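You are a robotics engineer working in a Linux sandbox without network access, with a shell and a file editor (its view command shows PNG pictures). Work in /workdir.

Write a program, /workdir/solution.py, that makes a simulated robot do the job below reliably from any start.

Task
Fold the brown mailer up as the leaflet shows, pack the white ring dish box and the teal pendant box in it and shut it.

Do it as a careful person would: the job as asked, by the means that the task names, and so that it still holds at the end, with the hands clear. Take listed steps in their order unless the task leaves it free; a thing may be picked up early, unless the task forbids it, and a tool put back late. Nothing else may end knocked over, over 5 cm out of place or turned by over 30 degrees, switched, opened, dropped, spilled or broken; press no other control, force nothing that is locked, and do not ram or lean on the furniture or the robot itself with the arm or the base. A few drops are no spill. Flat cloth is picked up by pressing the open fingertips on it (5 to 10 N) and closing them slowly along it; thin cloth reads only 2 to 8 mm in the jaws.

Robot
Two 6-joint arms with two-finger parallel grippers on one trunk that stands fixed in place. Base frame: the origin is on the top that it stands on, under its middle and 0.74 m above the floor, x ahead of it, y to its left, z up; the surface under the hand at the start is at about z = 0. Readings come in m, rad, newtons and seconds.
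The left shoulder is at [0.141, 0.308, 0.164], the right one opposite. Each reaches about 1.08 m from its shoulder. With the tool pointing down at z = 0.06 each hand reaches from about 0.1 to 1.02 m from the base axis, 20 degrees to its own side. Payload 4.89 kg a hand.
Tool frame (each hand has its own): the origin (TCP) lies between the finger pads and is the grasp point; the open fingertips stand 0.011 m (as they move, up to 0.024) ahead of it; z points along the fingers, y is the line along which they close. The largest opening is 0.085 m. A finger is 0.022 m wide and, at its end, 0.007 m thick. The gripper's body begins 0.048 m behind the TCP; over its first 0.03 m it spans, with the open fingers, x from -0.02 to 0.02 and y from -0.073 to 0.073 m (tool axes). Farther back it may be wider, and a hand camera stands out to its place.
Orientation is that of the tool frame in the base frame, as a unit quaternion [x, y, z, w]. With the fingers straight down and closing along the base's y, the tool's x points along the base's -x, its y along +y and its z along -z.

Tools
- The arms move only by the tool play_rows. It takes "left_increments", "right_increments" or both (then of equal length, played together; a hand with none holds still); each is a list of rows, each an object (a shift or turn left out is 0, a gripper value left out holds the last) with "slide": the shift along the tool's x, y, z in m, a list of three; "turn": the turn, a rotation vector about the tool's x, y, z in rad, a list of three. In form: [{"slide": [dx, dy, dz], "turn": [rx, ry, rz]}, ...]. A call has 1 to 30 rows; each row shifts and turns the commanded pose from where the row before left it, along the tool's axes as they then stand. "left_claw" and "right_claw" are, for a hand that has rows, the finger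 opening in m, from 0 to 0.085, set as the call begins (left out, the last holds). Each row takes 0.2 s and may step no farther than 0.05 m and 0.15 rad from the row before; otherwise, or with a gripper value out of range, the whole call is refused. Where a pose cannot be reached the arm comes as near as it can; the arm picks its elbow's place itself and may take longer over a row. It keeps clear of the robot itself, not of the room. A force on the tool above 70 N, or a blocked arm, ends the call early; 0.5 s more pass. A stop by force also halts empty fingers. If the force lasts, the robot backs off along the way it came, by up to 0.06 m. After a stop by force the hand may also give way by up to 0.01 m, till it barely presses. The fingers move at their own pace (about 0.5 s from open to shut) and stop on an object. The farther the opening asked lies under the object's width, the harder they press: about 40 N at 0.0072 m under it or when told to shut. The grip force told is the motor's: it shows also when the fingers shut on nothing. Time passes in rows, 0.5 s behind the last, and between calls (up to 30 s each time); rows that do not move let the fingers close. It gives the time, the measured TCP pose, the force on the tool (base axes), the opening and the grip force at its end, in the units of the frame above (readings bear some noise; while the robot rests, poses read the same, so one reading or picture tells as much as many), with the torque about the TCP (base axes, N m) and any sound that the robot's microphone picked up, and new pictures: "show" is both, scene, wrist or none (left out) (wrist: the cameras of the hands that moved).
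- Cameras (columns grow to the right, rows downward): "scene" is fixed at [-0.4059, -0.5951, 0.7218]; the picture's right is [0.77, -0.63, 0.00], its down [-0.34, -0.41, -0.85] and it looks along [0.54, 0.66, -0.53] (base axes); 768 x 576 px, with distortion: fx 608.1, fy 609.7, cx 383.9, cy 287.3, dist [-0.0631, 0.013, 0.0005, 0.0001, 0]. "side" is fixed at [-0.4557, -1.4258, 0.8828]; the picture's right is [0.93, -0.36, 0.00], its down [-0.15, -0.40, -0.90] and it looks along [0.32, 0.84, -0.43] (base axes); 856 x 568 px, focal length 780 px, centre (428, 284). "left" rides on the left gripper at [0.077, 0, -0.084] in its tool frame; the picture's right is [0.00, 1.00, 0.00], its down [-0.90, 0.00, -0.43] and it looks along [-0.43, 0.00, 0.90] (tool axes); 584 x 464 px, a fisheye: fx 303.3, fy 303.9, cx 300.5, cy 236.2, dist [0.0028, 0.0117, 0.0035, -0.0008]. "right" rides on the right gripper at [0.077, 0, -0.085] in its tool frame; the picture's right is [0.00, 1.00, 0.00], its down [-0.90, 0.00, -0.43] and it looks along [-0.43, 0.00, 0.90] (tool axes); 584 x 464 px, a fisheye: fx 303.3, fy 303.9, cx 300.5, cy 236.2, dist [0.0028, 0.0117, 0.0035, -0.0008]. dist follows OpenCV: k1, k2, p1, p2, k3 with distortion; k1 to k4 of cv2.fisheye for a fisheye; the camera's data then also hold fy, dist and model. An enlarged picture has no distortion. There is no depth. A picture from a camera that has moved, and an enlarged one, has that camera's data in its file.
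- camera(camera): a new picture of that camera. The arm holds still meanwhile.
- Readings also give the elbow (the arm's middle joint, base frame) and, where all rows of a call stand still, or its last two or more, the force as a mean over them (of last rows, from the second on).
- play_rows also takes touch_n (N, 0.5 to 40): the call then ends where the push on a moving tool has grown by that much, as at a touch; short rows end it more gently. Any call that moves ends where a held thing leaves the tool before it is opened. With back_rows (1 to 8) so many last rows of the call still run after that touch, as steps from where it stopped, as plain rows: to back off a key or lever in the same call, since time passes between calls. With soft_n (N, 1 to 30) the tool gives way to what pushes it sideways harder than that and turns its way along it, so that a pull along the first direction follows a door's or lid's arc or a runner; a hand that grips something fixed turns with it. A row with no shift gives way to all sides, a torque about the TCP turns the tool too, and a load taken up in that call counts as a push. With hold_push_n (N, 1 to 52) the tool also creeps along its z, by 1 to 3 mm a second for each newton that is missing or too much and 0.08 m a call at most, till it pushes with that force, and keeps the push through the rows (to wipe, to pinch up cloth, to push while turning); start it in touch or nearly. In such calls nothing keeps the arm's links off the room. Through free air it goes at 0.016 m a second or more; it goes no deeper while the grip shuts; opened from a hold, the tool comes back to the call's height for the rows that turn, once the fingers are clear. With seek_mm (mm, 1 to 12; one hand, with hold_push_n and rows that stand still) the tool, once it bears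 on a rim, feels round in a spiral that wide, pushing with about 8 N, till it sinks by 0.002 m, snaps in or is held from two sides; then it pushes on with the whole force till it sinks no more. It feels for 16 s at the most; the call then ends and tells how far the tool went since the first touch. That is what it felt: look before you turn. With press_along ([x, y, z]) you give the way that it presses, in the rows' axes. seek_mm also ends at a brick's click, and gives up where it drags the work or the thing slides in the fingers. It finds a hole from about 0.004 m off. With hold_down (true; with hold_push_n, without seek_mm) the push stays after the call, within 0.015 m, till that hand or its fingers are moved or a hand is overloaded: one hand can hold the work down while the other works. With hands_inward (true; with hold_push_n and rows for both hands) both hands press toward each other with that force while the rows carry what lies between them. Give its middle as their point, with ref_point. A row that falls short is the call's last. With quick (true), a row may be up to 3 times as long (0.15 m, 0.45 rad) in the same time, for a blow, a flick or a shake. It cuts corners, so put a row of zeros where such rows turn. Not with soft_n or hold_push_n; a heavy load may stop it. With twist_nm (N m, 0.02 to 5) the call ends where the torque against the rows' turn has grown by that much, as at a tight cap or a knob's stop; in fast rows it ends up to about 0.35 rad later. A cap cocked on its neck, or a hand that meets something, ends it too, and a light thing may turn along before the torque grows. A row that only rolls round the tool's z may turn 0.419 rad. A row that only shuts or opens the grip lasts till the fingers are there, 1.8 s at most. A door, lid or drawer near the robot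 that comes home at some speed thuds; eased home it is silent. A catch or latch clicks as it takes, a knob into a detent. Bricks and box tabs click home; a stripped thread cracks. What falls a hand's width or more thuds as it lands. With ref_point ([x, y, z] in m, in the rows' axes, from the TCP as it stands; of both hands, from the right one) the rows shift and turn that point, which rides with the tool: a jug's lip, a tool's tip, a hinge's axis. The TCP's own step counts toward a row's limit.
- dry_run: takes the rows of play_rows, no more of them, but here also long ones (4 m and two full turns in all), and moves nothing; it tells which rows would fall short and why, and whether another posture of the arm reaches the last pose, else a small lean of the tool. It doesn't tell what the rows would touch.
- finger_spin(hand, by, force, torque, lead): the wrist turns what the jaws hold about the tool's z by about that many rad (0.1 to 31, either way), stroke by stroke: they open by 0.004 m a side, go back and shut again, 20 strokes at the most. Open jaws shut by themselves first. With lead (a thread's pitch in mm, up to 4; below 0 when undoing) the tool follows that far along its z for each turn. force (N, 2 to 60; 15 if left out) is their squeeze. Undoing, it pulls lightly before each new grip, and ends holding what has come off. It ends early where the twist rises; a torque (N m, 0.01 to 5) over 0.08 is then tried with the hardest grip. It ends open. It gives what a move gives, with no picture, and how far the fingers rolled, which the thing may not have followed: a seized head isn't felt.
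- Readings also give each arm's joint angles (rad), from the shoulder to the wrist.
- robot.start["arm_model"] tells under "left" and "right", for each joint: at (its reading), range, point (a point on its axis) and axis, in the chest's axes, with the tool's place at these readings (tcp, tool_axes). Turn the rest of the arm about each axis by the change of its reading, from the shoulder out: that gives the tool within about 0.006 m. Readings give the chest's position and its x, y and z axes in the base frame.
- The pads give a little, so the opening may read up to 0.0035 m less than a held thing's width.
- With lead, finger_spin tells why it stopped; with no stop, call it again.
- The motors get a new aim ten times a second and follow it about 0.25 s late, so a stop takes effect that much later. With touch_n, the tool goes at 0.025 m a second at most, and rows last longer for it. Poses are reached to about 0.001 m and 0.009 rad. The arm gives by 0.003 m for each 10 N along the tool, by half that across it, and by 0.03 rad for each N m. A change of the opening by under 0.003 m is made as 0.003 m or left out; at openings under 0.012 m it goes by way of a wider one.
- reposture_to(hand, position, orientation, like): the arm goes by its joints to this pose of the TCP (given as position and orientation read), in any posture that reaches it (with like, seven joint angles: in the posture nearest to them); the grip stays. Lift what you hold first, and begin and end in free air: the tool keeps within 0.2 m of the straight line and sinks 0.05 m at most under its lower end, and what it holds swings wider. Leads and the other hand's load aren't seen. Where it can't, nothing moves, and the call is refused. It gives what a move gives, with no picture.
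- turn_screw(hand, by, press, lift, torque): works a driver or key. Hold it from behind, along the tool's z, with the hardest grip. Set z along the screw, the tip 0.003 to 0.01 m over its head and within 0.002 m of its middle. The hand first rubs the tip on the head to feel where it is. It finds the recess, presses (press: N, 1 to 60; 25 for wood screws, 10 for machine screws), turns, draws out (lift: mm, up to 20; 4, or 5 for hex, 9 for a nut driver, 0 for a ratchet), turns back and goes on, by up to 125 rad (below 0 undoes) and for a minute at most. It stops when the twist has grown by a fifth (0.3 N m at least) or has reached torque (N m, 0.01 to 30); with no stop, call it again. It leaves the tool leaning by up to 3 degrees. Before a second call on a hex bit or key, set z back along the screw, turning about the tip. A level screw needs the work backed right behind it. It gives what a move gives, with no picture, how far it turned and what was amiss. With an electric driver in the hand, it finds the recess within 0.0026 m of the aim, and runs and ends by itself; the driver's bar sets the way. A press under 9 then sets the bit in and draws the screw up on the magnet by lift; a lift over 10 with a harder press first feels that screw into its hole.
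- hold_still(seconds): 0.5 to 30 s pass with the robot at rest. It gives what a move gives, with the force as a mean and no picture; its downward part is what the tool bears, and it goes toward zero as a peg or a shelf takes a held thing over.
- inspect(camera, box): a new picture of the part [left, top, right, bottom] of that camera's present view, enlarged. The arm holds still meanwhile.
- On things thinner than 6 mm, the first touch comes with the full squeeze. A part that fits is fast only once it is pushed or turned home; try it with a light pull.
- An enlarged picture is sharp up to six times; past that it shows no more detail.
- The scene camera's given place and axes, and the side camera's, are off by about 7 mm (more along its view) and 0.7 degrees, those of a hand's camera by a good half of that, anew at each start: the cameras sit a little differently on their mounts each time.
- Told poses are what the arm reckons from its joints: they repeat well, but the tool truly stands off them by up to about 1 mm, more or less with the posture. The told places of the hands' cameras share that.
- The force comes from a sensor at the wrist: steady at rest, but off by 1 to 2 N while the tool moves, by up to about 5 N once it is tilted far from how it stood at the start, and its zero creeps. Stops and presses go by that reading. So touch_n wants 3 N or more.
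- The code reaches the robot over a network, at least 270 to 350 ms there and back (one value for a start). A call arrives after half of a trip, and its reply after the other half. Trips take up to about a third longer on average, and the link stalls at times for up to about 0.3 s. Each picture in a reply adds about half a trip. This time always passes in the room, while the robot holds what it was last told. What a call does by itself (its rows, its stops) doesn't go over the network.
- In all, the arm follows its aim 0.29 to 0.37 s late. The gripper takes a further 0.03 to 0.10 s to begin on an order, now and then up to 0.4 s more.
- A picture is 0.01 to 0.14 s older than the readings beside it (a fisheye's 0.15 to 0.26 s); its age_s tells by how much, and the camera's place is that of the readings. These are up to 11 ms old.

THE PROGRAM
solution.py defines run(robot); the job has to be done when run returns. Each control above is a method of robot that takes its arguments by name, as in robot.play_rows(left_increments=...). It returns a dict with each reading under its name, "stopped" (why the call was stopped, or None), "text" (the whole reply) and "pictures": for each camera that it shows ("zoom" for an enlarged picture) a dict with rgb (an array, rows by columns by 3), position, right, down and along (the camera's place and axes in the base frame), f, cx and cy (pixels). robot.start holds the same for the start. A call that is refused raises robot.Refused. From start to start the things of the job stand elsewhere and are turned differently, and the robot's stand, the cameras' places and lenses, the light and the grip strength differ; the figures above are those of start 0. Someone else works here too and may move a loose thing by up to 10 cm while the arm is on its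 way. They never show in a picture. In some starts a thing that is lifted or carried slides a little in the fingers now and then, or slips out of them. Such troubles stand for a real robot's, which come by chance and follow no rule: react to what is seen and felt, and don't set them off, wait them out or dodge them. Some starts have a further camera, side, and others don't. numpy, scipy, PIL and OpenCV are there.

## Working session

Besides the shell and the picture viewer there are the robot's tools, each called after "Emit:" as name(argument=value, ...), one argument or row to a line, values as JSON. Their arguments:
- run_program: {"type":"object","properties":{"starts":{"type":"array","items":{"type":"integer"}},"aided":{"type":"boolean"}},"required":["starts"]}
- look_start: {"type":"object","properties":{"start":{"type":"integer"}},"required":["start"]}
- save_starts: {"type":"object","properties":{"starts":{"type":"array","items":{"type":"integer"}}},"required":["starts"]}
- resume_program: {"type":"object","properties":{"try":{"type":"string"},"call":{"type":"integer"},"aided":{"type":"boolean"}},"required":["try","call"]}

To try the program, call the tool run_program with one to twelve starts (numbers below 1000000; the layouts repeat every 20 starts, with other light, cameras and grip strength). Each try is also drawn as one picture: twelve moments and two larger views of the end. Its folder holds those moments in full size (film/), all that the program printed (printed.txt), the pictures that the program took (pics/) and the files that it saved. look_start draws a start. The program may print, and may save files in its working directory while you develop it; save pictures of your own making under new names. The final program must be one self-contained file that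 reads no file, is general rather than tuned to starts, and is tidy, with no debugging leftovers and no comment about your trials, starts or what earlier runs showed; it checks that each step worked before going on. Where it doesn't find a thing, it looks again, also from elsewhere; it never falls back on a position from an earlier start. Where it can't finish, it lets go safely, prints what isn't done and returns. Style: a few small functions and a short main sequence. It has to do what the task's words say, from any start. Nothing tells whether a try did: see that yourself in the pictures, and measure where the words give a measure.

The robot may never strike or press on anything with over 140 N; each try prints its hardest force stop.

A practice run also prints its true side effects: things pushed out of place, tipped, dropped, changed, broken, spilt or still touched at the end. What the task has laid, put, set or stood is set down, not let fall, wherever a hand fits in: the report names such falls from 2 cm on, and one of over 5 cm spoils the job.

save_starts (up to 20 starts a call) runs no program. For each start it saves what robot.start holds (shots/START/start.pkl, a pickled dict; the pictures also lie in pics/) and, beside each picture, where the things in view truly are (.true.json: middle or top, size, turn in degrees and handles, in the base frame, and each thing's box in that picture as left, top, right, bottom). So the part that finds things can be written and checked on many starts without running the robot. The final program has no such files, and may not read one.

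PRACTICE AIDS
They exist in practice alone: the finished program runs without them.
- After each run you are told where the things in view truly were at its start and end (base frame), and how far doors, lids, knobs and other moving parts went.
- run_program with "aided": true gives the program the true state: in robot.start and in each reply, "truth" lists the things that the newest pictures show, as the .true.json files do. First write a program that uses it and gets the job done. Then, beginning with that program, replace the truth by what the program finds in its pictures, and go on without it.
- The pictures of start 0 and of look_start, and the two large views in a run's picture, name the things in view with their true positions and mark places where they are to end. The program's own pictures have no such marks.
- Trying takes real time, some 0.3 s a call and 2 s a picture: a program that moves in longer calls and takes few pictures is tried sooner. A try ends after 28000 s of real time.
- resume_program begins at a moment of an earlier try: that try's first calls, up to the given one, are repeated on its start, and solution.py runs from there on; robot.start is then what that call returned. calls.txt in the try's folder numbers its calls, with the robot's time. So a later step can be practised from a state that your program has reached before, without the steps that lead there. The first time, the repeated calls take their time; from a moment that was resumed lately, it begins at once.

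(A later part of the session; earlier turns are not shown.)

```bash
cd /workdir && cat dev/motion.py dev/card.py dev/room.py
```

```text
import re
from itertools import product

import cv2
import numpy as np
from scipy.spatial.distance import cdist
from scipy.spatial.transform import Rotation as Rot

HANDS = ("left", "right")
OTHER = {"left": "right", "right": "left"}
ARM_BASE = {"left": np.array([0.06, 0.42]), "right": np.array([0.06, -0.42])}
OPEN, WIDE = 0.085, 0.08
SAFE_Z = 0.33
UP = (0, 0, 1)


class Failed(Exception):
    """A step did not work."""


def sin(deg):
    return np.sin(np.radians(deg))


def cos(deg):
    return np.cos(np.radians(deg))


def wrap(deg):
    return (deg + 180.0) % 360.0 - 180.0


def bearing(v):
    return np.degrees(np.arctan2(v[1], v[0]))


def rot(x=0.0, y=0.0, z=0.0):
    """Rotation matrix of a rotation vector in degrees."""
    return Rot.from_rotvec([x, y, z], degrees=True).as_matrix()


def tool(heading, lean=(0, 0)):
    """Fingers down, camera toward `heading`, wrist leaning by `lean` degrees along x and y."""
    return rot(-lean[1], lean[0]) @ rot(z=heading) @ np.diag([1.0, -1.0, -1.0])


def heading_and_lean(R):
    up = -R[:, 2]
    lean = up[:2] / max(np.hypot(*up[:2]), 1e-9) * np.degrees(np.arccos(np.clip(up[2], -1, 1)))
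    return bearing(rot(-lean[1], lean[0]).T @ R[:, 0]), lean


def tip_ahead(opening):
    """How far the fingertips stand ahead of the TCP at this opening."""
    return np.sqrt(0.0575**2 - (opening / 2 - 0.0057) ** 2) - 0.0332


class Arms:
    """Turns lists of poses into rows and keeps track of what was commanded."""

    def __init__(self, robot):
        self.robot, self.last, self.fixed = robot, robot.start, POLE
        self.aim = {h: self.pose(h) for h in HANDS}

    def pose(self, hand):
        return np.array(self.last[hand + "_position"], float), Rot.from_quat(self.last[hand + "_orientation"]).as_matrix()

    def force(self, hand):
        return np.array(self.last[hand + "_contact_force"], float)

    def width(self, hand):
        return self.last[hand + "_grip_width"]

    def _steps(self, paths, step, turn):
        now = {h: self.aim[h] for h in paths}
        for i in range(max(map(len, paths.values()))):
            goal = {h: path[min(i, len(path) - 1)] for h, path in paths.items()}
            shift = {h: goal[h][0] - now[h][0] for h in paths}
            spin = {h: Rot.from_matrix(now[h][1].T @ goal[h][1]).as_rotvec() for h in paths}
            n = int(max(max(np.linalg.norm(shift[h]) / step, np.linalg.norm(spin[h]) / turn) for h in paths) - 1e-6) + 1
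            for s in np.arange(1, n + 1) / n:
                yield {h: (now[h][0] + s * shift[h], now[h][1] @ Rot.from_rotvec(s * spin[h]).as_matrix()) for h in paths}
            now = goal

    def go(self, paths, step=0.045, turn=0.145, claws=None, show=None, **options):
        """Moves the hands together through their lists of poses. Card that brushes off the pads does not end the move."""
        steps = list(self._steps(paths, step, turn))
        while steps:
            batch, steps = steps[:30], steps[30:]
            call = dict(options, show=show if show and not steps else "none", **{h + "_claw": float(w) for h, w in (claws or {}).items()})
            for h in batch[0]:
                call[h + "_increments"] = rows = []
                for p, R in (s[h] for s in batch):
                    p0, R0 = self.aim[h]
                    rows.append({"slide": (R0.T @ (p - p0)).tolist(), "turn": Rot.from_matrix(R0.T @ R).as_rotvec().tolist()})
                    self.aim[h] = (p, R)
            self.last = self.robot.play_rows(**call)
            trouble = self.last["stopped"] or "".join(f"{k}: {v}" for k, v in self.last.items() if "out of reach" in k)
            if trouble:
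                wanted, self.aim = self.aim, {h: self.pose(h) for h in HANDS}
                brushed = re.search(r"(?:row (\d+).*)?left the tool", trouble)
                if not brushed:
                    raise Failed(trouble)
                rest = batch[min(int(brushed[1] or 30), len(batch)) - 1:] + steps
                steps = list(self._steps({h: [s.get(h, wanted[h]) for s in rest] for h in HANDS}, step, turn))
        return self.last

    def move(self, hand, *poses, claw=None, **options):
        return self.go({hand: poses}, claws=None if claw is None else {hand: claw}, **options)

    def wait(self, seconds):
        self.last = self.robot.hold_still(seconds=seconds)

    def travel(self, hand, goal, *then, height=0.08, claw=None, **options):
        """Takes a hand to the goal through free air, and on through further poses."""
        other = OTHER[hand]
        fixed = np.vstack([self.fixed, *arm_shape(other, self.aim[other], self.width(other))[:3]])
        way = route(hand, self.aim[hand], goal, height, self.width(hand) if claw is None else claw, fixed)
        self.move(hand, *way, *then, claw=claw, **options)
        self.aim[hand] = self.pose(hand)[0], self.aim[hand][1]


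def shifted(pose, x=0.0, y=0.0, z=0.0):
    return pose[0] + [x, y, z], pose[1]


class Frame:
    """Millimetre axes on the table: u along the mailer, v toward its lid; side -1 mirrors u."""

    def __init__(self, x, y, yaw, side=1):
        self.place, self.side = np.array([x, y, yaw], float), side
        self.origin = np.array([x, y, 0.0])
        self.axes = rot(z=yaw) @ np.diag([side, 1.0, 1.0])

    def point(self, p):
        return self.origin + np.asarray(p, float) @ self.axes.T / 1000

    def pose(self, p, heading, lean=(0, 0), corner=(0, 0), opening=0.0):
        """TCP pose that brings a spot of the fingertips (`corner`, tool x and y in mm) to p."""
        R = self.axes @ tool(heading, lean)
        tip = R @ [corner[0] / 1000, corner[1] / 1000, tip_ahead(opening)]
        return self.point(p) - tip, R @ np.diag([1.0, self.side, 1.0])


# The blank in mm. Each panel: its parent, the way from its crease outward, the crease's distance, its outline.
CARD = 3.0
BASE_U, BASE_V, WALL, LID, TUCK = 88.3, 52.4, 62.0, 101.8, 55.8
LID_V, TUCK_V = BASE_V + WALL, BASE_V + WALL + LID
TOP_U, INNER_U, EDGE_U, EAR_U, WING_U = 150.4, 157.2, 216.4, 85.0, 77.0


def blank_panels():
    def whole(half):
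        return half + [(-u, v) for u, v in half[::-1]]

    corner = [(46.3 + 25 * cos(a), 247 + 25 * sin(a)) for a in range(0, 91, 18)]
    notch = [(11 * cos(a), -114.2 + 11 * sin(a)) for a in (0, 36, 72)]
    panels = {
        "base": (None, None, 0, whole([(BASE_U, -BASE_V), (BASE_U, BASE_V)])),
        "front": ("base", (0, -1), BASE_V, whole([(85, -BASE_V), (85, -114.2)] + notch)),
        "back": ("base", (0, 1), BASE_V, whole([(85, BASE_V), (85, LID_V)])),
        "lid": ("back", (0, 1), LID_V, whole([(77, LID_V), (77, TUCK_V)])),
        "tuck": ("lid", (0, 1), TUCK_V, whole([(71.3, TUCK_V)] + corner)),
    }
    ear = [(85, 55.5), (85, 112), (108, 110.7), (133, 96.5), (133, 59), (129.5, 55.5)]
    wing = [(77, 117.5), (85, 118.5), (94, 122), (103, 128), (112, 137), (120, 146.5), (129, 160.5), (129, 191), (77, 209.5)]
    inner = [(INNER_U, 50), (EDGE_U, 48), (EDGE_U, 38), (219.3, 37), (219.3, 19), (EDGE_U, 18)]
    for s, m in ((1, "+"), (-1, "-")):
        for name, parent, crease, outline in (
            ("front ear", "front", EAR_U, [(u, -v) for u, v in ear]),
            ("back ear", "back", EAR_U, ear),
            ("wing", "lid", WING_U, wing),
            ("outer", "base", BASE_U, [(BASE_U, 54), (TOP_U, 54), (TOP_U, -54), (BASE_U, -54)]),
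            ("top", "outer" + m, TOP_U, [(TOP_U, 50.3), (INNER_U, 50.3), (INNER_U, -50.3), (TOP_U, -50.3)]),
            ("inner", "top" + m, INNER_U, inner + [(u, -v) for u, v in inner[::-1]]),
        ):
            panels[name + m] = (parent, (s, 0), crease, [(s * u, v) for u, v in outline])
    return panels


PANELS = blank_panels()


def fold(angles):
    """For each panel, the rotation and shift that carry its flat points to where these crease angles put them."""
    placed = {"base": (np.eye(3), np.zeros(3))}
    for name, (parent, out, crease, _) in PANELS.items():
        if parent:
            turn = rot(*np.array([out[1], -out[0]]) * angles.get(name, 0.0))
            pivot = np.array([out[0] * crease, out[1] * crease, CARD / 2])
            R, t = placed[parent]
            placed[name] = (R @ turn, t + R @ (pivot - turn @ pivot))
    return placed


def rod(a, b, radius):
    """Spheres (x, y, z, radius) along a line."""
    centres = np.linspace(a, b, 2 + int(np.linalg.norm(np.subtract(a, b)) / radius))
    return np.c_[centres, np.full(len(centres), radius)]


POLE = np.vstack([rod((0, 0, 0.1), (-0.17, 0, 0.9), 0.02), rod((0, 0, 0), (0, 0, 0.05), 0.045),
                  *(rod((-0.1, y, 0.09), (0.058, y, 0.09), 0.012) for y in (-0.018, 0.018))])
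LINKS = ((3, 0.065), (4, 0.07), (9, 0.06), (4, 0.06), (11, 0.042), (5, 0.042), (4, 0.042))
LINK_RADII = np.concatenate([[radius] * count for count, radius in LINKS])
LINK_SHARES = np.vstack([np.linspace(*np.eye(14)[2 * i:2 * i + 2], count) for i, (count, _) in enumerate(LINKS)])
STRIDE = np.array([0.025, 3.5, 0.025, 8, 5, 5])


def arm_shape(hand, pose, opening):
    """Spheres round the upper arm, the forearm and the hand, and the play left in the joints."""
    p, R = pose
    s = 1 if hand == "right" else -1
    shoulder, wrist = np.append(ARM_BASE[hand], 0.164), p - 0.242 * R[:, 2]
    out = (wrist - shoulder)[:2]
    azimuth = bearing(out) - s * np.degrees(np.arcsin(0.134 / max(np.hypot(*out), 0.134)))
    ahead, aside = np.array([cos(azimuth), sin(azimuth), 0]), s * np.array([-sin(azimuth), cos(azimuth), 0])
    axis = s * np.cross(R[:, 2], aside)
    knee = wrist - 0.1 * axis / np.linalg.norm(axis)
    end = knee - 0.127 * aside
    span = np.array([(end - shoulder) @ ahead, end[2] - shoulder[2]])
    reach = np.hypot(*span)
    rise = bearing(span) + np.degrees(np.arccos(min((0.425**2 + reach**2 - 0.392**2) / (0.85 * reach), 1)))
    elbow = shoulder + 0.425 * (cos(rise) * ahead + [0, 0, sin(rise)])
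    joints = [shoulder - [0, 0, 0.1], shoulder, shoulder, shoulder + 0.16 * aside, shoulder + 0.138 * aside, elbow + 0.138 * aside,
              elbow, elbow + 0.147 * aside, elbow, end, end - 0.02 * aside, knee, knee, wrist]
    links = np.column_stack([LINK_SHARES @ joints, LINK_RADII])
    half = 500 * opening
    parts = np.array([(0, k * y, z, r) for k in (-1, 1) for y, z, r in ((half, 10, 13), (half + 13, -20, 19), (45, -58, 23))]
                     + [(0, 0, z, 39 if z > -140 else 44) for z in range(-85, -266, -30)] + [(82, 0, -101, 23), (-37, 0, -104, 24)]) / 1000
    twist = abs(bearing([-R[:, 0] @ axis, R[:, 1] @ axis]))
    play = min(reach - 0.152, 0.79 - reach, np.hypot(*out) - 0.19, (170 - twist) / 500)
    return links[:16], links[16:], np.column_stack([p + parts[:, :3] @ R.T, parts[:, 3]]), play


def gap(a, b):
    return (cdist(a[:, :3], b[:, :3]) - a[:, 3:] - b[:, 3]).min()


def room(hands, fixed):
    """The least clearance, in m, of the arms at these poses and openings."""
    shapes = [arm_shape(hand, *held) for hand, held in hands.items()]
    gaps = [min(play, gap(grip, upper) - 0.008, gap(np.vstack([fore, grip]), fixed)) for upper, fore, grip, play in shapes]
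    if len(shapes) == 2:
        gaps.append(gap(np.vstack(shapes[0][:3]), np.vstack(shapes[1][:3])))
    return min(gaps)


def leaflet_shape(x, y, yaw):
    """Spheres on the face of the leaflet, from the middle and the turn of its foot."""
    face = np.array([(s, 0.012 + 0.18 * t, 0.26 * t) for s in np.linspace(-0.2, 0.2, 21) for t in np.linspace(0, 1, 16)])
    return np.c_[face @ rot(z=yaw).T + [x, y, 0], np.full(len(face), 0.012)]


def polar(hand, pose):
    """Reach, azimuth, height, wrist twist and lean of a pose, seen from the arm's base."""
    p, R = pose
    heading, lean = heading_and_lean(R)
    out = p[:2] - ARM_BASE[hand]
    inward = bearing([0.3, 0] - ARM_BASE[hand])
    azimuth = inward + wrap(bearing(out) - inward)
    offset = np.sign(inward) * np.degrees(np.arcsin(0.134 / max(np.hypot(*out), 0.2)))
    return np.r_[np.hypot(*out), azimuth, p[2], wrap(heading - azimuth + offset - 180) - offset, lean]


def cartesian(hand, polar_pose):
    r, azimuth, z, twist, *lean = polar_pose
    return np.append(ARM_BASE[hand] + [r * cos(azimuth), r * sin(azimuth)], z), tool(twist + azimuth + 180, lean)


def route(hand, start, goal, height, opening, fixed):
    """A clear way that keeps above `height` between its ends: straight over if possible, else grown at random from both."""
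    need = min(0.024, *(room({hand: (pose, opening)}, fixed) for pose in (start, goal))) - 0.004

    def line(a, b, stride=STRIDE):
        return (cartesian(hand, q) for q in np.linspace(a, b, 2 + int(np.abs((b - a) / stride).max()))[1:])

    def free(pose):
        p = pose[0]
        floor = min(height, *(end[2] + 2 * np.hypot(*(p - end)[:2]) for end in (start[0], goal[0])))
        return floor - 0.001 < p[2] < 0.5 and room({hand: (pose, opening)}, fixed) > need

    def clear(a, b):
        return all(map(free, line(a, b)))

    trees, chance = ([[polar(hand, start)]], [[polar(hand, goal)]]), np.random.default_rng(0)
    for i in range(4000):
        stem, mate = (tree[chance.integers(len(tree) // 2, len(tree))] for tree in (trees[i % 2], trees[1 - i % 2]))
        wander = 0.12 * chance.random() * (mate[-1] - stem[-1]) + STRIDE * chance.normal([0, 0, 1, 0, 0, 0], 1.5)
        q = stem[-1] + ([0, 0, max(height - stem[-1][2], 0), 0, 0, 0] if i < 2 else wander)
        if clear(stem[-1], q):
            trees[i % 2].append(stem + [q])
            if clear(q, mate[-1]):
                break
    else:
        raise Failed(f"there is no clear way for the {hand} hand")
    stops = (stem + [q] + mate[::-1])[::-1 if i % 2 else 1]
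    for pull in (1, 1, 0.5, 1, 0.25, 1):
        for k in range(len(stops) - 2, 0, -1):
            q = stops[k] + pull * ((stops[k - 1] + stops[k + 1]) / 2 - stops[k])
            if clear(stops[k - 1], q) and clear(q, stops[k + 1]):
                stops[k:k + 1] = [q] if pull < 1 else []
    return [pose for a, b in zip(stops, stops[1:]) for pose in line(a, b, 4 * STRIDE)]
```

```bash
cd /workdir && cat dev/steps.py
```

```text
def roles(frame):
    """The hand that holds and the hand that works on the +u side of the frame."""
    return ("left", "right") if frame.side > 0 else ("right", "left")


def moved(frame, place):
    return Frame(*place, frame.side)


def glide(frame, *places, steps=6):
    """Frames on the way through the given places."""
    stops = [frame.place, *map(np.asarray, places)]
    return [moved(frame, p) for a, b in zip(stops, stops[1:]) for p in np.linspace(a, b, steps + 1)[1:]]


def swing(hinge, out, up, angle, radius):
    """A point on the outer face of a flap that has turned from `out` toward `up`."""
    out, up = np.array(out, float), np.array(up, float)
    return np.array(hinge) + radius * (cos(angle) * out + sin(angle) * up) + CARD / 2 * (sin(angle) * out - cos(angle) * up)


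def press(frame, u, v, heading, lean, depth, opening=WIDE):
    """Fingertips aimed `depth` mm under the top of the flat card."""
    low = np.abs(tool(heading, lean)[2, :2]) @ [11, 7.5 + 500 * opening]
    return frame.pose((u, v, CARD - depth + low), heading, lean, opening=opening)


class Bend:
    """One way to bend a flat flap up: its crease, how the working hand stands and where the other holds the blank."""

    def __init__(self, flap, side, along, lean, heading, spot=None):
        _, out, crease, _ = PANELS[flap]
        self.flap, self.side, self.spot, self.out = flap, side, spot, np.append(out, 0)
        self.length = {"tuck": TUCK, "front": WALL, "top+": EDGE_U - TOP_U}[flap]
        across = np.abs(out)[::-1]
        self.hinge, self.hand = np.append(crease * np.array(out) + along * across, 1.2), (heading, 6 * np.array(out) + lean * across)
        self.corner = (np.append(25 * np.array(out) + 11 * np.sign(lean) * across, 0) @ tool(heading))[:2]
        self.holder, self.worker = HANDS[::side]

    def hold(self, frame, depth):
        return press(Frame(*frame.place, self.side), *self.spot, depth, 0)

    def edge(self, frame, angle, beyond, under=0):
        p = swing(self.hinge, self.out, UP, angle, self.length + beyond) - under * (UP + 0.1 * self.out)
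        return Frame(*frame.place, self.side).pose(p, *self.hand, self.corner, 0.05)

    def pinch(self, frame, opening=0.0):
        return Frame(*frame.place, self.side).pose(self.hinge + 27 * (UP + 0.1 * self.out), *self.hand, opening=opening)

    def margin(self, frame, goal, fixed):
        moments = [(self.hold(frame, 0), (pose, 0.05)) for pose in (self.edge(frame, 0, 7), self.pinch(frame, 0.05))]
        moments += [(ready(self.holder), (self.pinch(f), 0)) for f in glide(frame, goal, steps=3)]
        return min(room({self.holder: (hold, 0), self.worker: work}, fixed) for hold, work in moments)


def bends(flap, sides=(1, -1), headings=(0, 180)):
    _, (_, out), crease, _ = PANELS[flap]
    spots = (-34, 0, 34) if flap == "tuck" else (-50, -25, 25, 50)
    aways = ((0, 22), (0, 32), (-20, 18), (20, 18), (-30, 0), (30, 0))
    return [Bend(flap, side, u, lean, heading, (u, out * (crease - 92), -90 * out, (away[0], -out * away[1])))
            for side, u, lean, heading, away in product(sides, spots, (0, -14, 14), headings, aways)]


def ready(hand):
    return np.array([0.38, 0.62 if hand == "left" else -0.62, 0.36]), tool(180)


def lift_edge(arms, hand, frame, edge, out):
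    """Presses a finger against the edge of a flap and takes it up by friction. Gives the frame as felt."""
    out = frame.axes @ out
    arms.move(hand, edge(frame, 0, 7, 1.5), edge(frame, 0, -7, 1.5), step=0.005)
    say(arms, "edge", frame)
    deeper = np.clip((20 - arms.force(hand) @ out) / 2, -3, 5)
    arms.move(hand, edge(frame, 0, -7 - deeper, 1), step=0.005)
    say(arms, "edge", frame)
    felt = (arms.pose(hand)[0] - edge(frame, 0, 0)[0]) @ out
    frame = moved(frame, frame.place + felt * out)
    arms.move(hand, *[edge(frame, a, -7 - deeper - 1000 * felt) for a in range(4, 53, 4)])
    say(arms, "arc", frame); note("   felt", felt)
    return frame


def bend_up(arms, frame, bend, creased):
    holder, worker = bend.holder, bend.worker
    arms.travel(worker, shifted(bend.edge(frame, 0, 7), z=0.06), shifted(bend.edge(frame, 0, 7), z=0.02), height=0.1, claw=0.05)
    arms.travel(holder, bend.hold(frame, -6), height=0.1, claw=0)
    arms.move(holder, bend.hold(frame, 15), step=0.005, show="wrist")
    say(arms, "pressed", frame)
    if not creased:
        frame = lift_edge(arms, worker, frame, bend.edge, bend.out)
        arms.move(worker, bend.edge(frame, 50, 6), bend.edge(frame, 28, 8), bend.edge(frame, 18, 4, 13), step=0.015)
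    arms.move(worker, *[bend.edge(frame, a, -2, 13) for a in range(32 if creased else 20, 63, 6)], bend.pinch(frame, 0.05))
    say(arms, "astride", frame)
    arms.move(worker, *[bend.pinch(frame)] * 3, claw=0)
    say(arms, "pinched", frame); note(arms.width(worker))
    return frame


def drag(arms, frame, bend, goal):
    arms.travel(bend.holder, ready(bend.holder), height=0.1)
    goal = goal + 0.016 * moved(frame, goal).axes @ bend.out
    arms.move(bend.worker, *[bend.pinch(f) for f in glide(frame, goal)], step=0.025, turn=0.1)
    frame = moved(frame, goal)
    arms.move(bend.worker, bend.pinch(frame), bend.pinch(frame), *[bend.edge(frame, a, 0, 13) for a in (60, 48, 36)], bend.edge(frame, 36, 0, -35), claw=0.05, show="wrist")
    say(arms, "dragged", frame); note("  want", goal)
    arms.travel(bend.worker, ready(bend.worker), height=0.1)


def on_side_flap(frame, depth):
    return press(frame, -140, -8, 180, (-30, 0), depth, OPEN)


def raise_lid(arms, frame, bend, station):
    holder, worker = roles(frame)

    def pinch(f, angle, pull=0):
        lean, reach = 6 - angle / 8, WALL + LID + pull
        return f.pose((bend.hinge[0], BASE_V + reach * cos(angle) + 27 * sin(lean), 28 + reach * sin(angle)), 0, (bend.hand[1][0], lean))

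    def on_base(depth):
        return press(frame, 10, -20, 180, (0, -5), depth, 0)

    arms.travel(holder, frame.pose((-40, -20, 110), 180), height=0.1)
    frame = moved(frame, frame.place + 0.06 * frame.axes[:, 1])
    arms.move(worker, pinch(frame, 0), step=0.025)
    arms.move(holder, on_base(-60), on_base(-5))
    arms.move(holder, on_base(7), step=0.005)
    say(arms, "on base", frame)
    arms.move(worker, *[pinch(frame, a, a / 30) for a in range(6, 61, 6)], pinch(frame, 50))
    say(arms, "half", frame)
    arms.move(holder, on_base(-70))
    arms.travel(holder, ready(holder), height=0.1)
    arms.move(worker, *[pinch(f, 50) for f in glide(frame, (station[0] - 0.025, frame.place[1], frame.place[2]), station)], step=0.025, turn=0.1, show="wrist")
    frame = moved(frame, station)
    say(arms, "station", frame)
    arms.travel(holder, on_side_flap(frame, -20), height=0.12, claw=OPEN)
    arms.move(holder, on_side_flap(frame, 12), step=0.005, show="wrist")
    say(arms, "on flap", frame)
    arms.move(worker, *[pinch(frame, a, (a - 50) / 5) for a in range(57, 114, 7)])
    say(arms, "raised", frame)
    arms.move(worker, *[pinch(frame, a, (a - 50) / 5) for a in range(104, 57, -9)])
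    arms.move(worker, pinch(frame, 58), pinch(frame, 58), shifted(pinch(frame, 58), z=0.06), claw=0.04, show="wrist")
    say(arms, "released", frame)
    return frame


def shove(hinge, out, angle, length, reach):
    """Where a fingertip stands that pushes a flap over: behind its edge, past upright on its face."""
    if angle > 90:
        return swing(hinge, out, (0, 0, 1), angle, reach)
    u, v, z = swing(hinge, out, (0, 0, 1), angle, length)
    return np.array([u, v, np.clip(z - 15, 2, hinge[2] + reach)])


def front_pose(frame, p):
    return frame.pose(p, -90, corner=(-11, 0))


def overfold_walls(arms, frame, skip=False):
    holder, worker = roles(frame)
    back = lambda a: frame.pose(shove((5, BASE_V, 1.5), (0, 1, 0), a, WALL + LID + 3, np.interp(a, (110, 134, 146), (115, 95, 58))), -90, (0, 8), (11, 0))
    behind = frame.pose((5, 215, 125), -90, (0, 8), (11, 0))
    if not skip:
        arms.travel(worker, shifted(behind, z=0.1), behind, height=0.24, claw=0, show="wrist")
    say(arms, "behind lid", frame)
    arms.move(worker, *[back(a) for a in (62, 75, 90, 100, 110, 122, 134, 140, 146)], step=0.02, show="wrist")
    say(arms, "back over", frame)
    arms.wait(20)
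    say(arms, "back held", frame)
    arms.move(worker, *[back(a) for a in (134, 122, 110, 90, 68)], show="wrist")
    say(arms, "back free", frame)
    front = lambda a: front_pose(frame, shove((25, -BASE_V, 1.5), (0, -1, 0), a, WALL, 45))
    arms.travel(worker, shifted(front(25), z=0.1), front(25), height=0.28)
    say(arms, "before front", frame)
    arms.move(worker, *[front(a) for a in (45, 60, 75, 90, 104, 118, 131, 144)], step=0.01, show="wrist")
    say(arms, "front over", frame)
    arms.wait(20)
    say(arms, "front held", frame)
    arms.move(worker, *[front(a) for a in (130, 110, 90, 65)], shifted(front(65), z=0.05), show="wrist")
    say(arms, "front free", frame)


def on_base(frame, depth):
    return press(frame, -58, -15, -90, (0, 0), depth, 0)


def fold_ear(arms, frame, end):
    """Sweeps the back (end 1) or front (end -1) ear round until it lies against its wall."""
    worker = roles(frame)[1]

    def at(angle, radius=34, z=5):
        if end > 0:
            heading, lean = -90, (np.interp(angle, (90, 165), (47, 36)) - 0.4 * (radius - 34), np.interp(angle, (20, 165), (3, -20)))
        else:
            heading, lean = np.interp(angle, (50, 100), (-70, -90)), (27, 0)
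        R = tool(heading, lean)
        corner = np.clip(-4 * ([sin(angle), end * cos(angle), 0] @ R)[:2], -1, 1) * (11, 7.5)
        low = z + np.abs(R[2, :2]) @ (11, 7.5) + R[2, :2] @ corner
        return frame.pose(swing((EAR_U, end * BASE_V, low), (1, 0, 0), (0, -end, 0), angle, radius), heading, lean, corner)

    arms.travel(worker, at(-6, 80, 70), at(-10, 72, 8), height=0.14, claw=0)
    arms.move(worker, *[at(a) for a in range(-20, 161, 15)], step=0.012, show="wrist")
    say(arms, "ear over", frame)
    arms.wait(4)
    arms.move(worker, *[at(a) for a in range(140, 50, -20)], at(30, 72), at(20, 80, 70), show="wrist")
    say(arms, "ear free", frame)


def square_wall(arms, frame, end):
    """Pushes a wall upright again: the front one by its corner, the back one by the wing of the lid."""
    worker = roles(frame)[1]
    u, z, far, near = (112, 120, 105, 43) if end > 0 else (76, 45, -74, -50)
    before, after = (frame.pose((u, v, z), -90, (20, 2), (11 * end, 0)) for v in (far, near))
    aside = before[0] + frame.axes @ (0.045, 0, 0.03), before[1]
    arms.move(worker, aside, before)
    arms.move(worker, after, after, before, aside, step=0.015, show="wrist")
    say(arms, "squared", frame)


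def raise_side(arms, frame):
    worker = roles(frame)[1]

    def edge(f, angle, beyond, under=0):
        p = swing((BASE_U, -3, 1.2), (1, 0, 0), UP, angle, (EDGE_U - BASE_U) * cos(min(0.85 * angle, 22)) + beyond)
        return f.pose(p - np.array([0.1, 0, 1]) * under, -90, (np.interp(angle, (55, 95), (6, 20)), 0), (0, -25), 0.05)

    arms.travel(worker, edge(frame, 0, 7, -40), edge(frame, 0, 7, -15), claw=0.05)
    arms.move(worker, edge(frame, 0, 7, 1), edge(frame, 0, -3, 1), step=0.005)
    say(arms, "edge", frame)
    deeper = np.clip((10 - arms.force(worker) @ frame.axes[:, 0]) / 2.5, -3, 5)
    arms.move(worker, edge(frame, 0, -3 - deeper, 1), *[edge(frame, a, -3 - deeper) for a in range(2, 27, 2)], show="wrist")
    say(arms, "arc 26", frame)
    arms.move(worker, *[edge(frame, a, -3 - deeper) for a in range(30, 51, 4)], show="wrist")
    say(arms, "arc 50", frame)
    arms.move(worker, *[edge(frame, a, -3 - deeper) for a in range(55, 101, 5)], show="wrist")
    say(arms, "up", frame)
    arms.move(worker, *[edge(frame, a, 0) for a in range(90, 49, -10)], edge(frame, 50, 0, -40), show="wrist")
    say(arms, "let go", frame)


def roll_side(arms, frame):
    worker = roles(frame)[1]

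    def push(outer, top, inner, lean, away=0, rise=0):
        R, t = fold({"outer+": outer, "top+": top, "inner+": inner})["inner+"]
        tip = np.interp(outer + top + inner + lean, (170, 190), (27.5, 20))
        return frame.pose(R @ (INNER_U + tip + 6, -6, 0) + t + (away, 0, rise), -90, (lean, 0), (0, tip), 0.04)

    def astride(opening, z):
        return frame.pose((BASE_U + 2.5, -6, z), -90, corner=(0, -500 * opening), opening=opening)

    arms.move(worker, push(30, 20, 0, 10, 40, 70), push(30, 20, 0, 14, 40), push(30, 20, 0, 20, 10), claw=0.04)
    say(arms, "behind", frame)
    way = ((50, 30, 5), (70, 45, 8), (90, 55, 10), (90, 70, 12), (90, 85, 18))
    arms.move(worker, *[push(*a, 20) for a in way], astride(0.04, 28), step=0.01, show="wrist")
    say(arms, "astride", frame)
    for opening, z in ((0.03, 22), (0.02, 17)):
        arms.move(worker, astride(opening, z), claw=opening, show="wrist")
        say(arms, f"closing {arms.width(worker)}", frame)


def on_side(frame, z=35, u=85, opening=0.0):
    return frame.pose((u, -6, z), -90, opening=opening)


def seat_tabs(arms, frame):
    worker = roles(frame)[1]
    arms.move(worker, on_side(frame, 15, 95, 0.02), step=0.003, show="wrist")
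    say(arms, "outward", frame)
    arms.move(worker, on_side(frame, 10, 93, 0.02), on_side(frame, 6, 90, 0.02), step=0.0015, show="wrist")
    say(arms, "down", frame)
    arms.move(worker, on_side(frame, 6, 85, 0.02), on_side(frame, 80, 85, 0.02), show="wrist")
    say(arms, "off", frame)
    arms.move(worker, on_side(frame, 78, 83), on_side(frame, 72, 83), on_side(frame, 56, 83), on_side(frame, 56, 83), on_side(frame, 75), claw=0, step=0.005, show="wrist")
    say(arms, "seated", frame)


def fold_side(arms, frame, square):
    worker = roles(frame)[1]
    fold_ear(arms, frame, 1)
    fold_ear(arms, frame, -1)
    if square:
        square_wall(arms, frame, -1)
        arms.move(worker, frame.pose((165, 0, 130), -90, (20, 0)))
        square_wall(arms, frame, 1)
        arms.move(worker, frame.pose((190, 0, 110), -90, (10, 0)))
    raise_side(arms, frame)
    roll_side(arms, frame)
    seat_tabs(arms, frame)


def on_top(frame, depth):
    return frame.pose((87, 0, 65 - depth), 0, (23, 0), (11, 0), OPEN)


def hold_top(arms, frame):
    worker = roles(frame)[1]
    above = frame.pose((135, -20, 110), 0, (15, 0))
    arms.travel(worker, above, on_top(frame, -8), height=0.13, claw=OPEN)
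    arms.move(worker, on_top(frame, 13), step=0.005, show="wrist")
    say(arms, "on top", frame)


def shut_lid(arms, frame, back):
    worker = roles(frame)[1]

    def at(panel, v, lid, tuck, lean, tip, opening):
        R, t = fold({"back": back, "lid": lid - back, "tuck": tuck})[panel]
        return frame.pose(R @ (15, v, 0) + t, 0, (0, lean), (0, tip), opening)

    def grip(lid, tuck):
        reach, tip = np.interp(lid + tuck, (130, 195), (42, 28)), np.interp(lid + tuck, (155, 175), (25, 17.5))
        return at("tuck", TUCK_V + reach, lid, tuck, np.clip(124 - lid, -24, 15), tip, 0.035)

    def push(lid):
        return at("lid", LID_V + np.interp(lid, (153, 180), (74, 88)), lid, 0, np.interp(lid, (153, 175), (-24, 0)), -30, 0.06)

    arms.travel(worker, shifted(grip(76, 5), z=0.04), grip(76, 5), height=0.27, claw=0.035)
    for way in (((88, 20), (95, 45), (102, 65)), ((115, 80), (128, 95)), ((140, 110),), ((147, 111), (153, 108))):
        arms.move(worker, *[grip(*a) for a in way], step=0.012, show="wrist")
        say(arms, f"grip {way[-1]}", frame)
    for way in ((156, 162), (168, 174, 180), (186,)):
        arms.move(worker, *[push(a) for a in way], claw=0.06, step=0.008, show="wrist")
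        say(arms, f"push {way[-1]}", frame)
    arms.wait(5)
    arms.move(worker, push(176), shifted(push(180), z=0.08), show="wrist")
    say(arms, "released", frame)


def fold_wing(arms, frame, lid_v):
    worker = roles(frame)[1]

    def at(angle, radius=38, give=1):
        lean = (28, np.interp(angle, (30, 150), (2, -18)))
        corner = np.clip(-4 * ([sin(angle), cos(angle), 0] @ tool(-90, lean))[:2], -1, 1) * (11, 7.5)
        hinge = (WING_U, lid_v + give * np.interp(angle, (0, 20, 100, 170), (0, -9, 0, 10)), 113)
        return frame.pose(swing(hinge, (1, 0, 0), (0, -1, 0), angle, radius), -90, lean, corner)

    arms.travel(worker, at(-14, 80), height=0.13, claw=0)
    for way in ((-25, 0, 20, 40), range(55, 131, 15), (145, 160)):
        arms.move(worker, *[at(a) for a in way], step=0.012, show="wrist")
        say(arms, f"wing {way[-1]}", frame)
    arms.wait(4)
    arms.move(worker, *[at(a, give=0) for a in range(150, 50, -20)], at(30, 80, 0), show="wrist")
    say(arms, "wing free", frame)


def pack(arms, frame, size, start, floor, bite=8):
    worker = roles(frame)[1]
    width, height = size[1:]
    grasp = np.array([*start[:2], height - bite / 1000 + tip_ahead(width)]), tool(start[2])
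    arms.move(worker, shifted(grasp, z=0.025), grasp, claw=OPEN)
    arms.move(worker, grasp, grasp, claw=width - 0.008)
    note(arms.width(worker))
    at = lambda v, z: frame.pose((0, v, z + 1000 * height - bite), 0, opening=width)
    arms.travel(worker, shifted(at(-45, 80), y=-0.17 * frame.side), height=0.11)
    arms.move(worker, at(-45, 75), at(0, 72), step=0.02, show="wrist")
    say(arms, "over", frame)
    for z in (40, 26, 22, 18, 14, 10, 6):
        if z < floor or arms.force(worker)[2] > 8: break
        arms.move(worker, at(0, z), step=0.01, show="wrist")
        say(arms, f"down {z}", frame, ("white", "teal", "L", "B", "F", "M"))
    here = shifted(arms.pose(worker), z=0.002)
    arms.move(worker, here, here, claw=width + 0.005, show="wrist")
    say(arms, f"open {arms.width(worker)}", frame, ("white", "teal", "L", "B", "F", "M"))
    arms.move(worker, at(0, 70), at(-45, 75), shifted(at(-45, 80), y=-0.17 * frame.side), step=0.02, show="wrist")
    say(arms, "out", frame, ("white", "teal", "L", "B", "F", "M", "T", "llw", "rlw"))


def carry(arms, hand, size, start, goal, floor=0.0, bite=0.012):
    """Moves a box from start to goal (x, y, yaw)."""
    width, height = size[1], size[2]
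    def at(place, z):
        return np.array([place[0], place[1], z + height - bite + tip_ahead(width)]), tool(place[2])
    arms.travel(hand, at(start, 0), claw=OPEN)
    arms.move(hand, at(start, 0), at(start, 0), claw=width - 0.008)
    say(arms, "gripped"); note(arms.width(hand), arms.last[hand + "_gripper_force"])
    arms.travel(hand, at(goal, floor + 0.01), height=0.1)
    arms.move(hand, at(goal, floor), step=0.005)
    arms.move(hand, at(goal, floor), claw=width + 0.015)
    arms.move(hand, at(goal, 0.1))
```

```bash
cd /workdir && cat dev/cam.py dev/dbg.py dev/lay.py dev/e9.py dev/e12.py dev/e11.py
```

```text
def project(pic, pts):
    """Pixels of base-frame points, and whether they lie in front of the camera."""
    d = np.asarray(pts, float) - np.asarray(pic["position"])
    x, y, z = d @ np.asarray(pic["right"]), d @ np.asarray(pic["down"]), d @ np.asarray(pic["along"])
    k = pic.get("dist")
    if pic.get("model") == "fisheye":
        r = np.hypot(x, y) + 1e-12
        t = np.arctan2(r, z)
        s = t * (1 + k[0] * t**2 + k[1] * t**4 + k[2] * t**6 + k[3] * t**8) / r
        a, b, ok = x * s, y * s, t < 1.02
    else:
        ok = z > 0.01
        z = np.where(ok, z, 1.0)
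        a, b = x / z, y / z
        r2 = a * a + b * b
        ok = ok & (r2 < 2.0)
        if k is not None:
            s = 1 + k[0] * r2 + k[1] * r2**2 + k[4] * r2**3
            a, b = (a * s + 2 * k[2] * a * b + k[3] * (r2 + 2 * a * a), b * s + k[2] * (r2 + 2 * b * b) + 2 * k[3] * a * b)
    uv = np.stack([pic["f"] * a + pic["cx"], pic.get("fy", pic["f"]) * b + pic["cy"]], -1)
    h, w = pic["rgb"].shape[:2]
    return uv, ok & (uv[..., 0] > 1) & (uv[..., 0] < w - 2) & (uv[..., 1] > 1) & (uv[..., 1] < h - 2)

def zoom_at(robot, pic, cam, p, r):
    uv, _ = project(pic, np.array([p]))
    u, v = uv[0]
    s = pic["f"] * r / np.linalg.norm(np.asarray(p) - pic["position"])
    h, w = pic["rgb"].shape[:2]
    box = [max(0, u - s * w / h), max(0, v - s), min(w, u + s * w / h), min(h, v + s)]
    return robot.inspect(camera=cam, box=[int(x) for x in box])

import pickle, time
np.set_printoptions(precision=3, suppress=True, linewidth=200)

def note(*a):
    with open("notes.txt", "a") as f:
        print(*a, file=f)

SHORT = {"front wall": "F", "back wall": "B", "lid": "L", "tuck flap": "T"}
def truth(r):
    out = {}
    for t in r.get("truth") or []:
        n = t["name"].replace("brown mailer ", "")
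        if "now" in t:
            out[SHORT.get(n) or "".join(w[0] for w in n.split())] = t["now"]
        elif n == "brown mailer":
            out["M"] = (*t["centre"], t["yaw"], t.get("tilt"))
        elif n.startswith(("white", "teal")):
            out[n.split()[0]] = (*t["centre"], t["yaw"], t.get("tilt"))
    return out

class Spy:
    """Logs every call."""
    def __init__(self, robot, n0=0):
        self._r, self.start, self.Refused, self.log, self.n, self.arms = robot, robot.start, robot.Refused, {}, n0, None
        self.newest = robot.start
    def __getattr__(self, name):
        def call(**kw):
            r = getattr(self._r, name)(**kw)
            self.n += 1
            self.newest = r
            self.log[self.n] = dict(name=name, r={k: v for k, v in r.items() if k != "pictures"}, aim=dict(self.arms.aim) if self.arms else None)
            pickle.dump(self.log, open("log.pkl", "wb"))
            if r.get("stopped"): note("  STOPPED", self.n, r["stopped"])
            return r
        return call

def say(arms, tag, fr=None, keys=None):
    L = arms.last
    r = arms.robot.newest
    s = " ".join(f"{k}={v}" for k, v in sorted(truth(r).items()) if (k in keys if keys else (k == "M" or not isinstance(v, tuple) and abs(v) > 2.5)))
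    extra = [f"{k}:{str(v)[:90]}" for k, v in L.items() if not k.startswith(("left_", "right_", "chest", "left joints", "right joints", "stopped in")) and k not in ("text", "t", "truth", "pictures", "arm_model") and v]
    A = fr.axes if fr else np.eye(3)
    f = lambda h: np.round(arms.force(h) @ A).astype(int)
    e = lambda h: round(1000 * float(np.linalg.norm(arms.pose(h)[0] - arms.aim[h][0])), 1)
    note(f"#{arms.robot.n} {tag} t={L['t']} L{f('left')}e{e('left')} R{f('right')}e{e('right')}", s, *extra)

def begin(robot):
    spy = Spy(robot, RESUME["n"] if RESUME else 0)
    arms = spy.arms = Arms(spy)
    if RESUME:
        arms.aim = {h: (np.array(p), np.array(R)) for h, (p, R) in RESUME["aim"].items()}
    return arms

def snap(arms, p, r=0.15, cam="side"):
    pic = dict(CAMS[cam]) if RESUME else arms.robot.start["pictures"][cam]
    if RESUME: pic["rgb"] = np.zeros(pic["shape"])
    return zoom_at(arms.robot, pic, cam, p, r)

LAYS = {0: {'white': (0.228, -0.122, 6.0), 'teal': (0.301, -0.309, -127.0), 'leaf': (0.381, 0.18, -90.0), 'M': (0.001, 0.211, -82.0)}, 1: {'white': (0.221, -0.137, -73.0), 'teal': (0.042, -0.185, 106.0), 'leaf': (0.462, 0.022, -95.0), 'M': (0.107, 0.17, -126.0)}, 2: {'white': (0.385, -0.321, 115.0), 'teal': (0.137, -0.196, 88.0), 'leaf': (0.499, 0.065, -82.0), 'M': (0.085, 0.219, -72.0)}, 3: {'white': (0.032, -0.194, 59.0), 'teal': (0.358, -0.012, -120.0), 'leaf': (0.495, 0.316, -93.0), 'M': (0.115, 0.229, -62.0)}, 4: {'white': (0.184, -0.086, -138.0), 'teal': (0.152, -0.259, 124.0), 'leaf': (0.467, 0.12, -79.0), 'M': (0.044, 0.194, -98.0)}, 5: {'white': (0.218, -0.168, -153.0), 'teal': (0.179, -0.281, -60.0), 'leaf': (0.508, 0.22, -99.0), 'M': (0.113, 0.191, -111.0)}, 6: {'white': (0.327, -0.124, 128.0), 'teal': (0.064, -0.136, 58.0), 'leaf':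 (0.484, 0.227, -96.0), 'M': (0.042, 0.173, -101.0)}, 7: {'white': (0.065, 0.104, -21.0), 'teal': (0.217, 0.274, 43.0), 'M': (0.147, -0.157, 90.0)}, 8: {'white': (0.1, 0.116, 164.0), 'teal': (0.237, 0.143, -63.0), 'M': (0.242, -0.167, 91.0)}, 9: {'white': (0.44, -0.16, 83.0), 'teal': (0.201, -0.141, -114.0), 'leaf': (0.53, 0.244, -82.0), 'M': (0.072, 0.168, -104.0)}, 10: {'white': (0.219, 0.303, -162.0), 'teal': (0.053, 0.253, -48.0), 'M': (0.255, -0.167, 125.0)}, 11: {'white': (0.254, -0.11, -175.0), 'teal': (0.198, -0.328, 79.0), 'leaf': (0.496, 0.142, -75.0), 'M': (0.062, 0.203, -81.0)}, 12: {'white': (0.253, -0.147, 117.0), 'teal': (0.017, -0.192, -16.0), 'leaf': (0.441, 0.072, -86.0), 'M': (0.055, 0.204, -58.0)}, 13: {'white': (0.001, 0.235, -6.0), 'teal': (0.287, 0.221, 100.0), 'M': (0.174, -0.248, 63.0)}, 14: {'white': (0.083, -0.263, -2.0), 'teal': (0.161, -0.094, -26.0), 'leaf': (0.416, 0.256, -75.0), 'M': (0.047, 0.175, -95.0)}, 15: {'white': (0.153, -0.697, -24.0), 'teal': (0.295, -0.612, -174.0), 'leaf': (0.454, -0.239, -86.0), 'M': (0.099, -0.203, -121.0)}, 16: {'white': (0.358, -0.023, 103.0), 'teal': (0.153, -0.145, -168.0), 'leaf': (0.507, 0.288, -86.0), 'M': (0.116, 0.208, -75.0)}, 17: {'white': (0.138, 0.108, -53.0), 'teal': (0.067, 0.216, 106.0), 'M': (0.243, -0.191, 87.0)}, 18: {'white': (0.287, -0.287, -153.0), 'teal': (0.277, -0.028, -46.0), 'leaf': (0.502, 0.249, -77.0), 'M': (0.039, 0.185, -73.0)}, 19: {'white': (0.34, -0.127, -95.0), 'teal': (0.284, -0.259, 1.0), 'leaf': (0.52, 0.223, -77.0), 'M': (0.109, 0.189, -107.0)}}

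def layout(robot):
    M = truth(robot.start)["M"]
    return min(LAYS.values(), key=lambda d: np.hypot(d["M"][0] - M[0], d["M"][1] - M[1]) + abs(d["M"][2] - M[3]) / 300)

def foot_of(L):
    if "leaf" in L:
        x, y, yaw = L["leaf"]
        return (x + 0.0965 * sin(yaw), y - 0.0965 * cos(yaw), yaw)

def first_place(fr, foot):
    if foot is None: return np.array((0.24, -0.09, 0))
    y = 0.145 * fr.side
    x = min(foot[0] + (yy - foot[1]) / np.tan(np.radians(foot[2])) for yy in (y - 0.06, y + 0.06))
    return np.array((min(x - 0.31, 0.1), y, -90))

def locate(arms, side):
    M = truth(arms.robot.newest).get("M") or truth(arms.robot.camera(camera="scene"))["M"]
    return Frame(M[0], M[1], M[3], side)

def run(robot):
    arms = begin(robot)
    try:
        main(arms, robot)
    except Failed as e:
        print("FAILED", e); say(arms, "failed")

def fixed_of(foot):
    return np.vstack([POLE, leaflet_shape(*foot), [100.58, 0, 0.3, 100]]) if foot else np.vstack([POLE, leaflet_shape(-0.06, -0.3, 90), [-100.36, 0, 0.3, 100]])

def to_station(arms, s, foot):
    fr = locate(arms, s)
    first = first_place(fr, foot)
    creased = set()
    while "front" not in creased:
        bend = max(bends("front") + ([] if creased else bends("tuck")), key=lambda b: b.margin(fr, first, arms.fixed) + 0.015 * (b.flap == "front"))
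        note(bend.flap, bend.worker, bend.spot, bend.hand, round(1000 * bend.margin(fr, first, arms.fixed)))
        drag(arms, bend_up(arms, fr, bend, False), bend, first)
        creased.add(bend.flap)
        fr = locate(arms, s)
    bend = max(bends("tuck", [s], headings=[0]), key=lambda b: b.margin(fr, fr.place, arms.fixed) - abs(b.hand[1][0]) / 2000)
    note(bend.flap, bend.worker, bend.spot, bend.hand, round(1000 * bend.margin(fr, first, arms.fixed)))
    return raise_lid(arms, bend_up(arms, fr, bend, "tuck" in creased), bend, (0.222, -0.115 * s, -90))

def main(arms, robot):
    L = layout(robot); foot = foot_of(L)
    s = 1 if L["M"][1] > 0 else -1
    arms.fixed = fixed_of(foot)
    arms.go({h: [(np.r_[arms.aim[h][0][:2], 0.38], arms.aim[h][1]), ready(h)] for h in HANDS})
    if L["white"][1] > -0.5:
        hand = "right" if foot else "left"
        parks = ((0.47, -0.29, -90), (0.38, -0.39, -90)) if foot else ((-0.15, 0.22, 90), (-0.04, 0.15, 90))
        for n, size, turns, park in (("white", (.108, .054, .02), (0, 180), parks[0]), ("teal", (.052, .052, .018), (0, 90, 180, 270), parks[1])):
            p = L[n]
            t = max(turns, key=lambda t: room({hand: ((np.r_[p[:2], 0.025], tool(p[2] + t)), OPEN)}, arms.fixed))
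            arms.travel(hand, (np.r_[p[:2], 0.07], tool(p[2] + t)), claw=OPEN, show="wrist")
            q = truth(arms.last)[n]; note(p, q)
            carry(arms, hand, size, (*q[:2], q[3] + t), park)
        arms.travel(hand, ready(hand))
    to_station(arms, s, foot)
    overfold_walls(arms, locate(arms, s))

def main(arms, robot):
    arms.fixed = fixed_of(foot_of(LAYS[0]))
    frame = Frame(0.205, -0.117, -89.4, -1)
    square_wall(arms, frame, -1)
    arms.move("left", frame.pose((165, 0, 130), -90, (20, 0)))
    square_wall(arms, frame, 1)
    arms.move("left", frame.pose((190, 0, 110), -90, (10, 0)))
    raise_side(arms, frame)
    roll_side(arms, frame)
    seat_tabs(arms, frame)
    arms.move("left", on_side(frame, 80), on_side(frame, 80), on_side(frame), claw=0.035)
    arms.move("left", *[on_side(frame)] * 3, claw=0)
    arms.move("right", on_base(frame, -90), frame.pose((-100, -30, 150), -90))
    goal = (0.205, 0.118, -90)
    arms.move("left", *[on_side(f) for f in glide(frame, goal)], on_side(moved(frame, goal), 30), step=0.025, show="wrist")
    fl, fr = Frame(*goal, -1), Frame(*goal, 1)
    say(arms, "station B", fr)
    fold_side(arms, fr, False)
    arms.move("right", fl.pose((-150, -10, 110), -90), fl.pose((-260, -10, 130), -90, (-10, 0)))
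    goal = (0.215, 0, -90)
    arms.move("left", *[on_side(f) for f in glide(fl, goal)], on_side(moved(fl, goal), 30), step=0.025, show="wrist")
    fl, fr = Frame(*goal, -1), Frame(*goal, 1)
    say(arms, "centre", fr)
    fold_wing(arms, fr, 62)
    hold_top(arms, fr)
    arms.move("left", on_side(fl, 30), on_side(fl, 85), on_side(fl, 115, 170), claw=0.03, show="wrist")
    say(arms, "let go", fl)
    fold_wing(arms, fl, 62)
    hold_top(arms, fl)
    arms.move("right", on_top(fr, -20), fr.pose((170, -30, 120), 0, (10, 0)))
    for size, park, floor in (((.108, .054, .02), (0.47, -0.29, -90), 3), ((.052, .052, .018), (0.381, -0.39, -90), 23)):
        arms.travel("right", (np.r_[park[:2], 0.08], tool(park[2])), height=0.11, claw=OPEN)
        pack(arms, fr, size, park, floor)
    shut_lid(arms, fr, 85)
    arms.move("left", on_top(fl, -60))
    arms.wait(10)
    say(arms, "end", fr)

def main(arms, robot):
    arms.fixed = fixed_of(foot_of(LAYS[0]))
    frame = Frame(0.205, -0.117, -89.4, -1)
    worker = "left"
    arms.move("right", *[arms.aim["right"]] * 4, hold_push_n=35, hold_down=True)
    say(arms, "hold", frame)
    def astride(opening, z):
        return frame.pose((BASE_U + 2.5, -6, z), -90, corner=(0, -500 * opening), opening=opening)
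    for opening, z in ((0.031, 26), (0.022, 26)):
        arms.move(worker, astride(opening, z), claw=opening, show="wrist")
        say(arms, f"closing {arms.width(worker)}", frame)
    arms.move(worker, astride(0.012, 33), astride(0.012, 33), claw=0, show="wrist")
    say(arms, f"shut {arms.width(worker)}", frame)
    for z in (24, 19, 15):
        arms.move(worker, astride(0.012, z), step=0.004, show="wrist")
        say(arms, f"down {z} {arms.width(worker)}", frame)
    arms.move(worker, arms.pose(worker), show="wrist")
    say(arms, f"eased", frame)
    arms.move(worker, astride(0.012, 30), astride(0.012, 30), claw=0.03, show="wrist")
    say(arms, f"open", frame)
```

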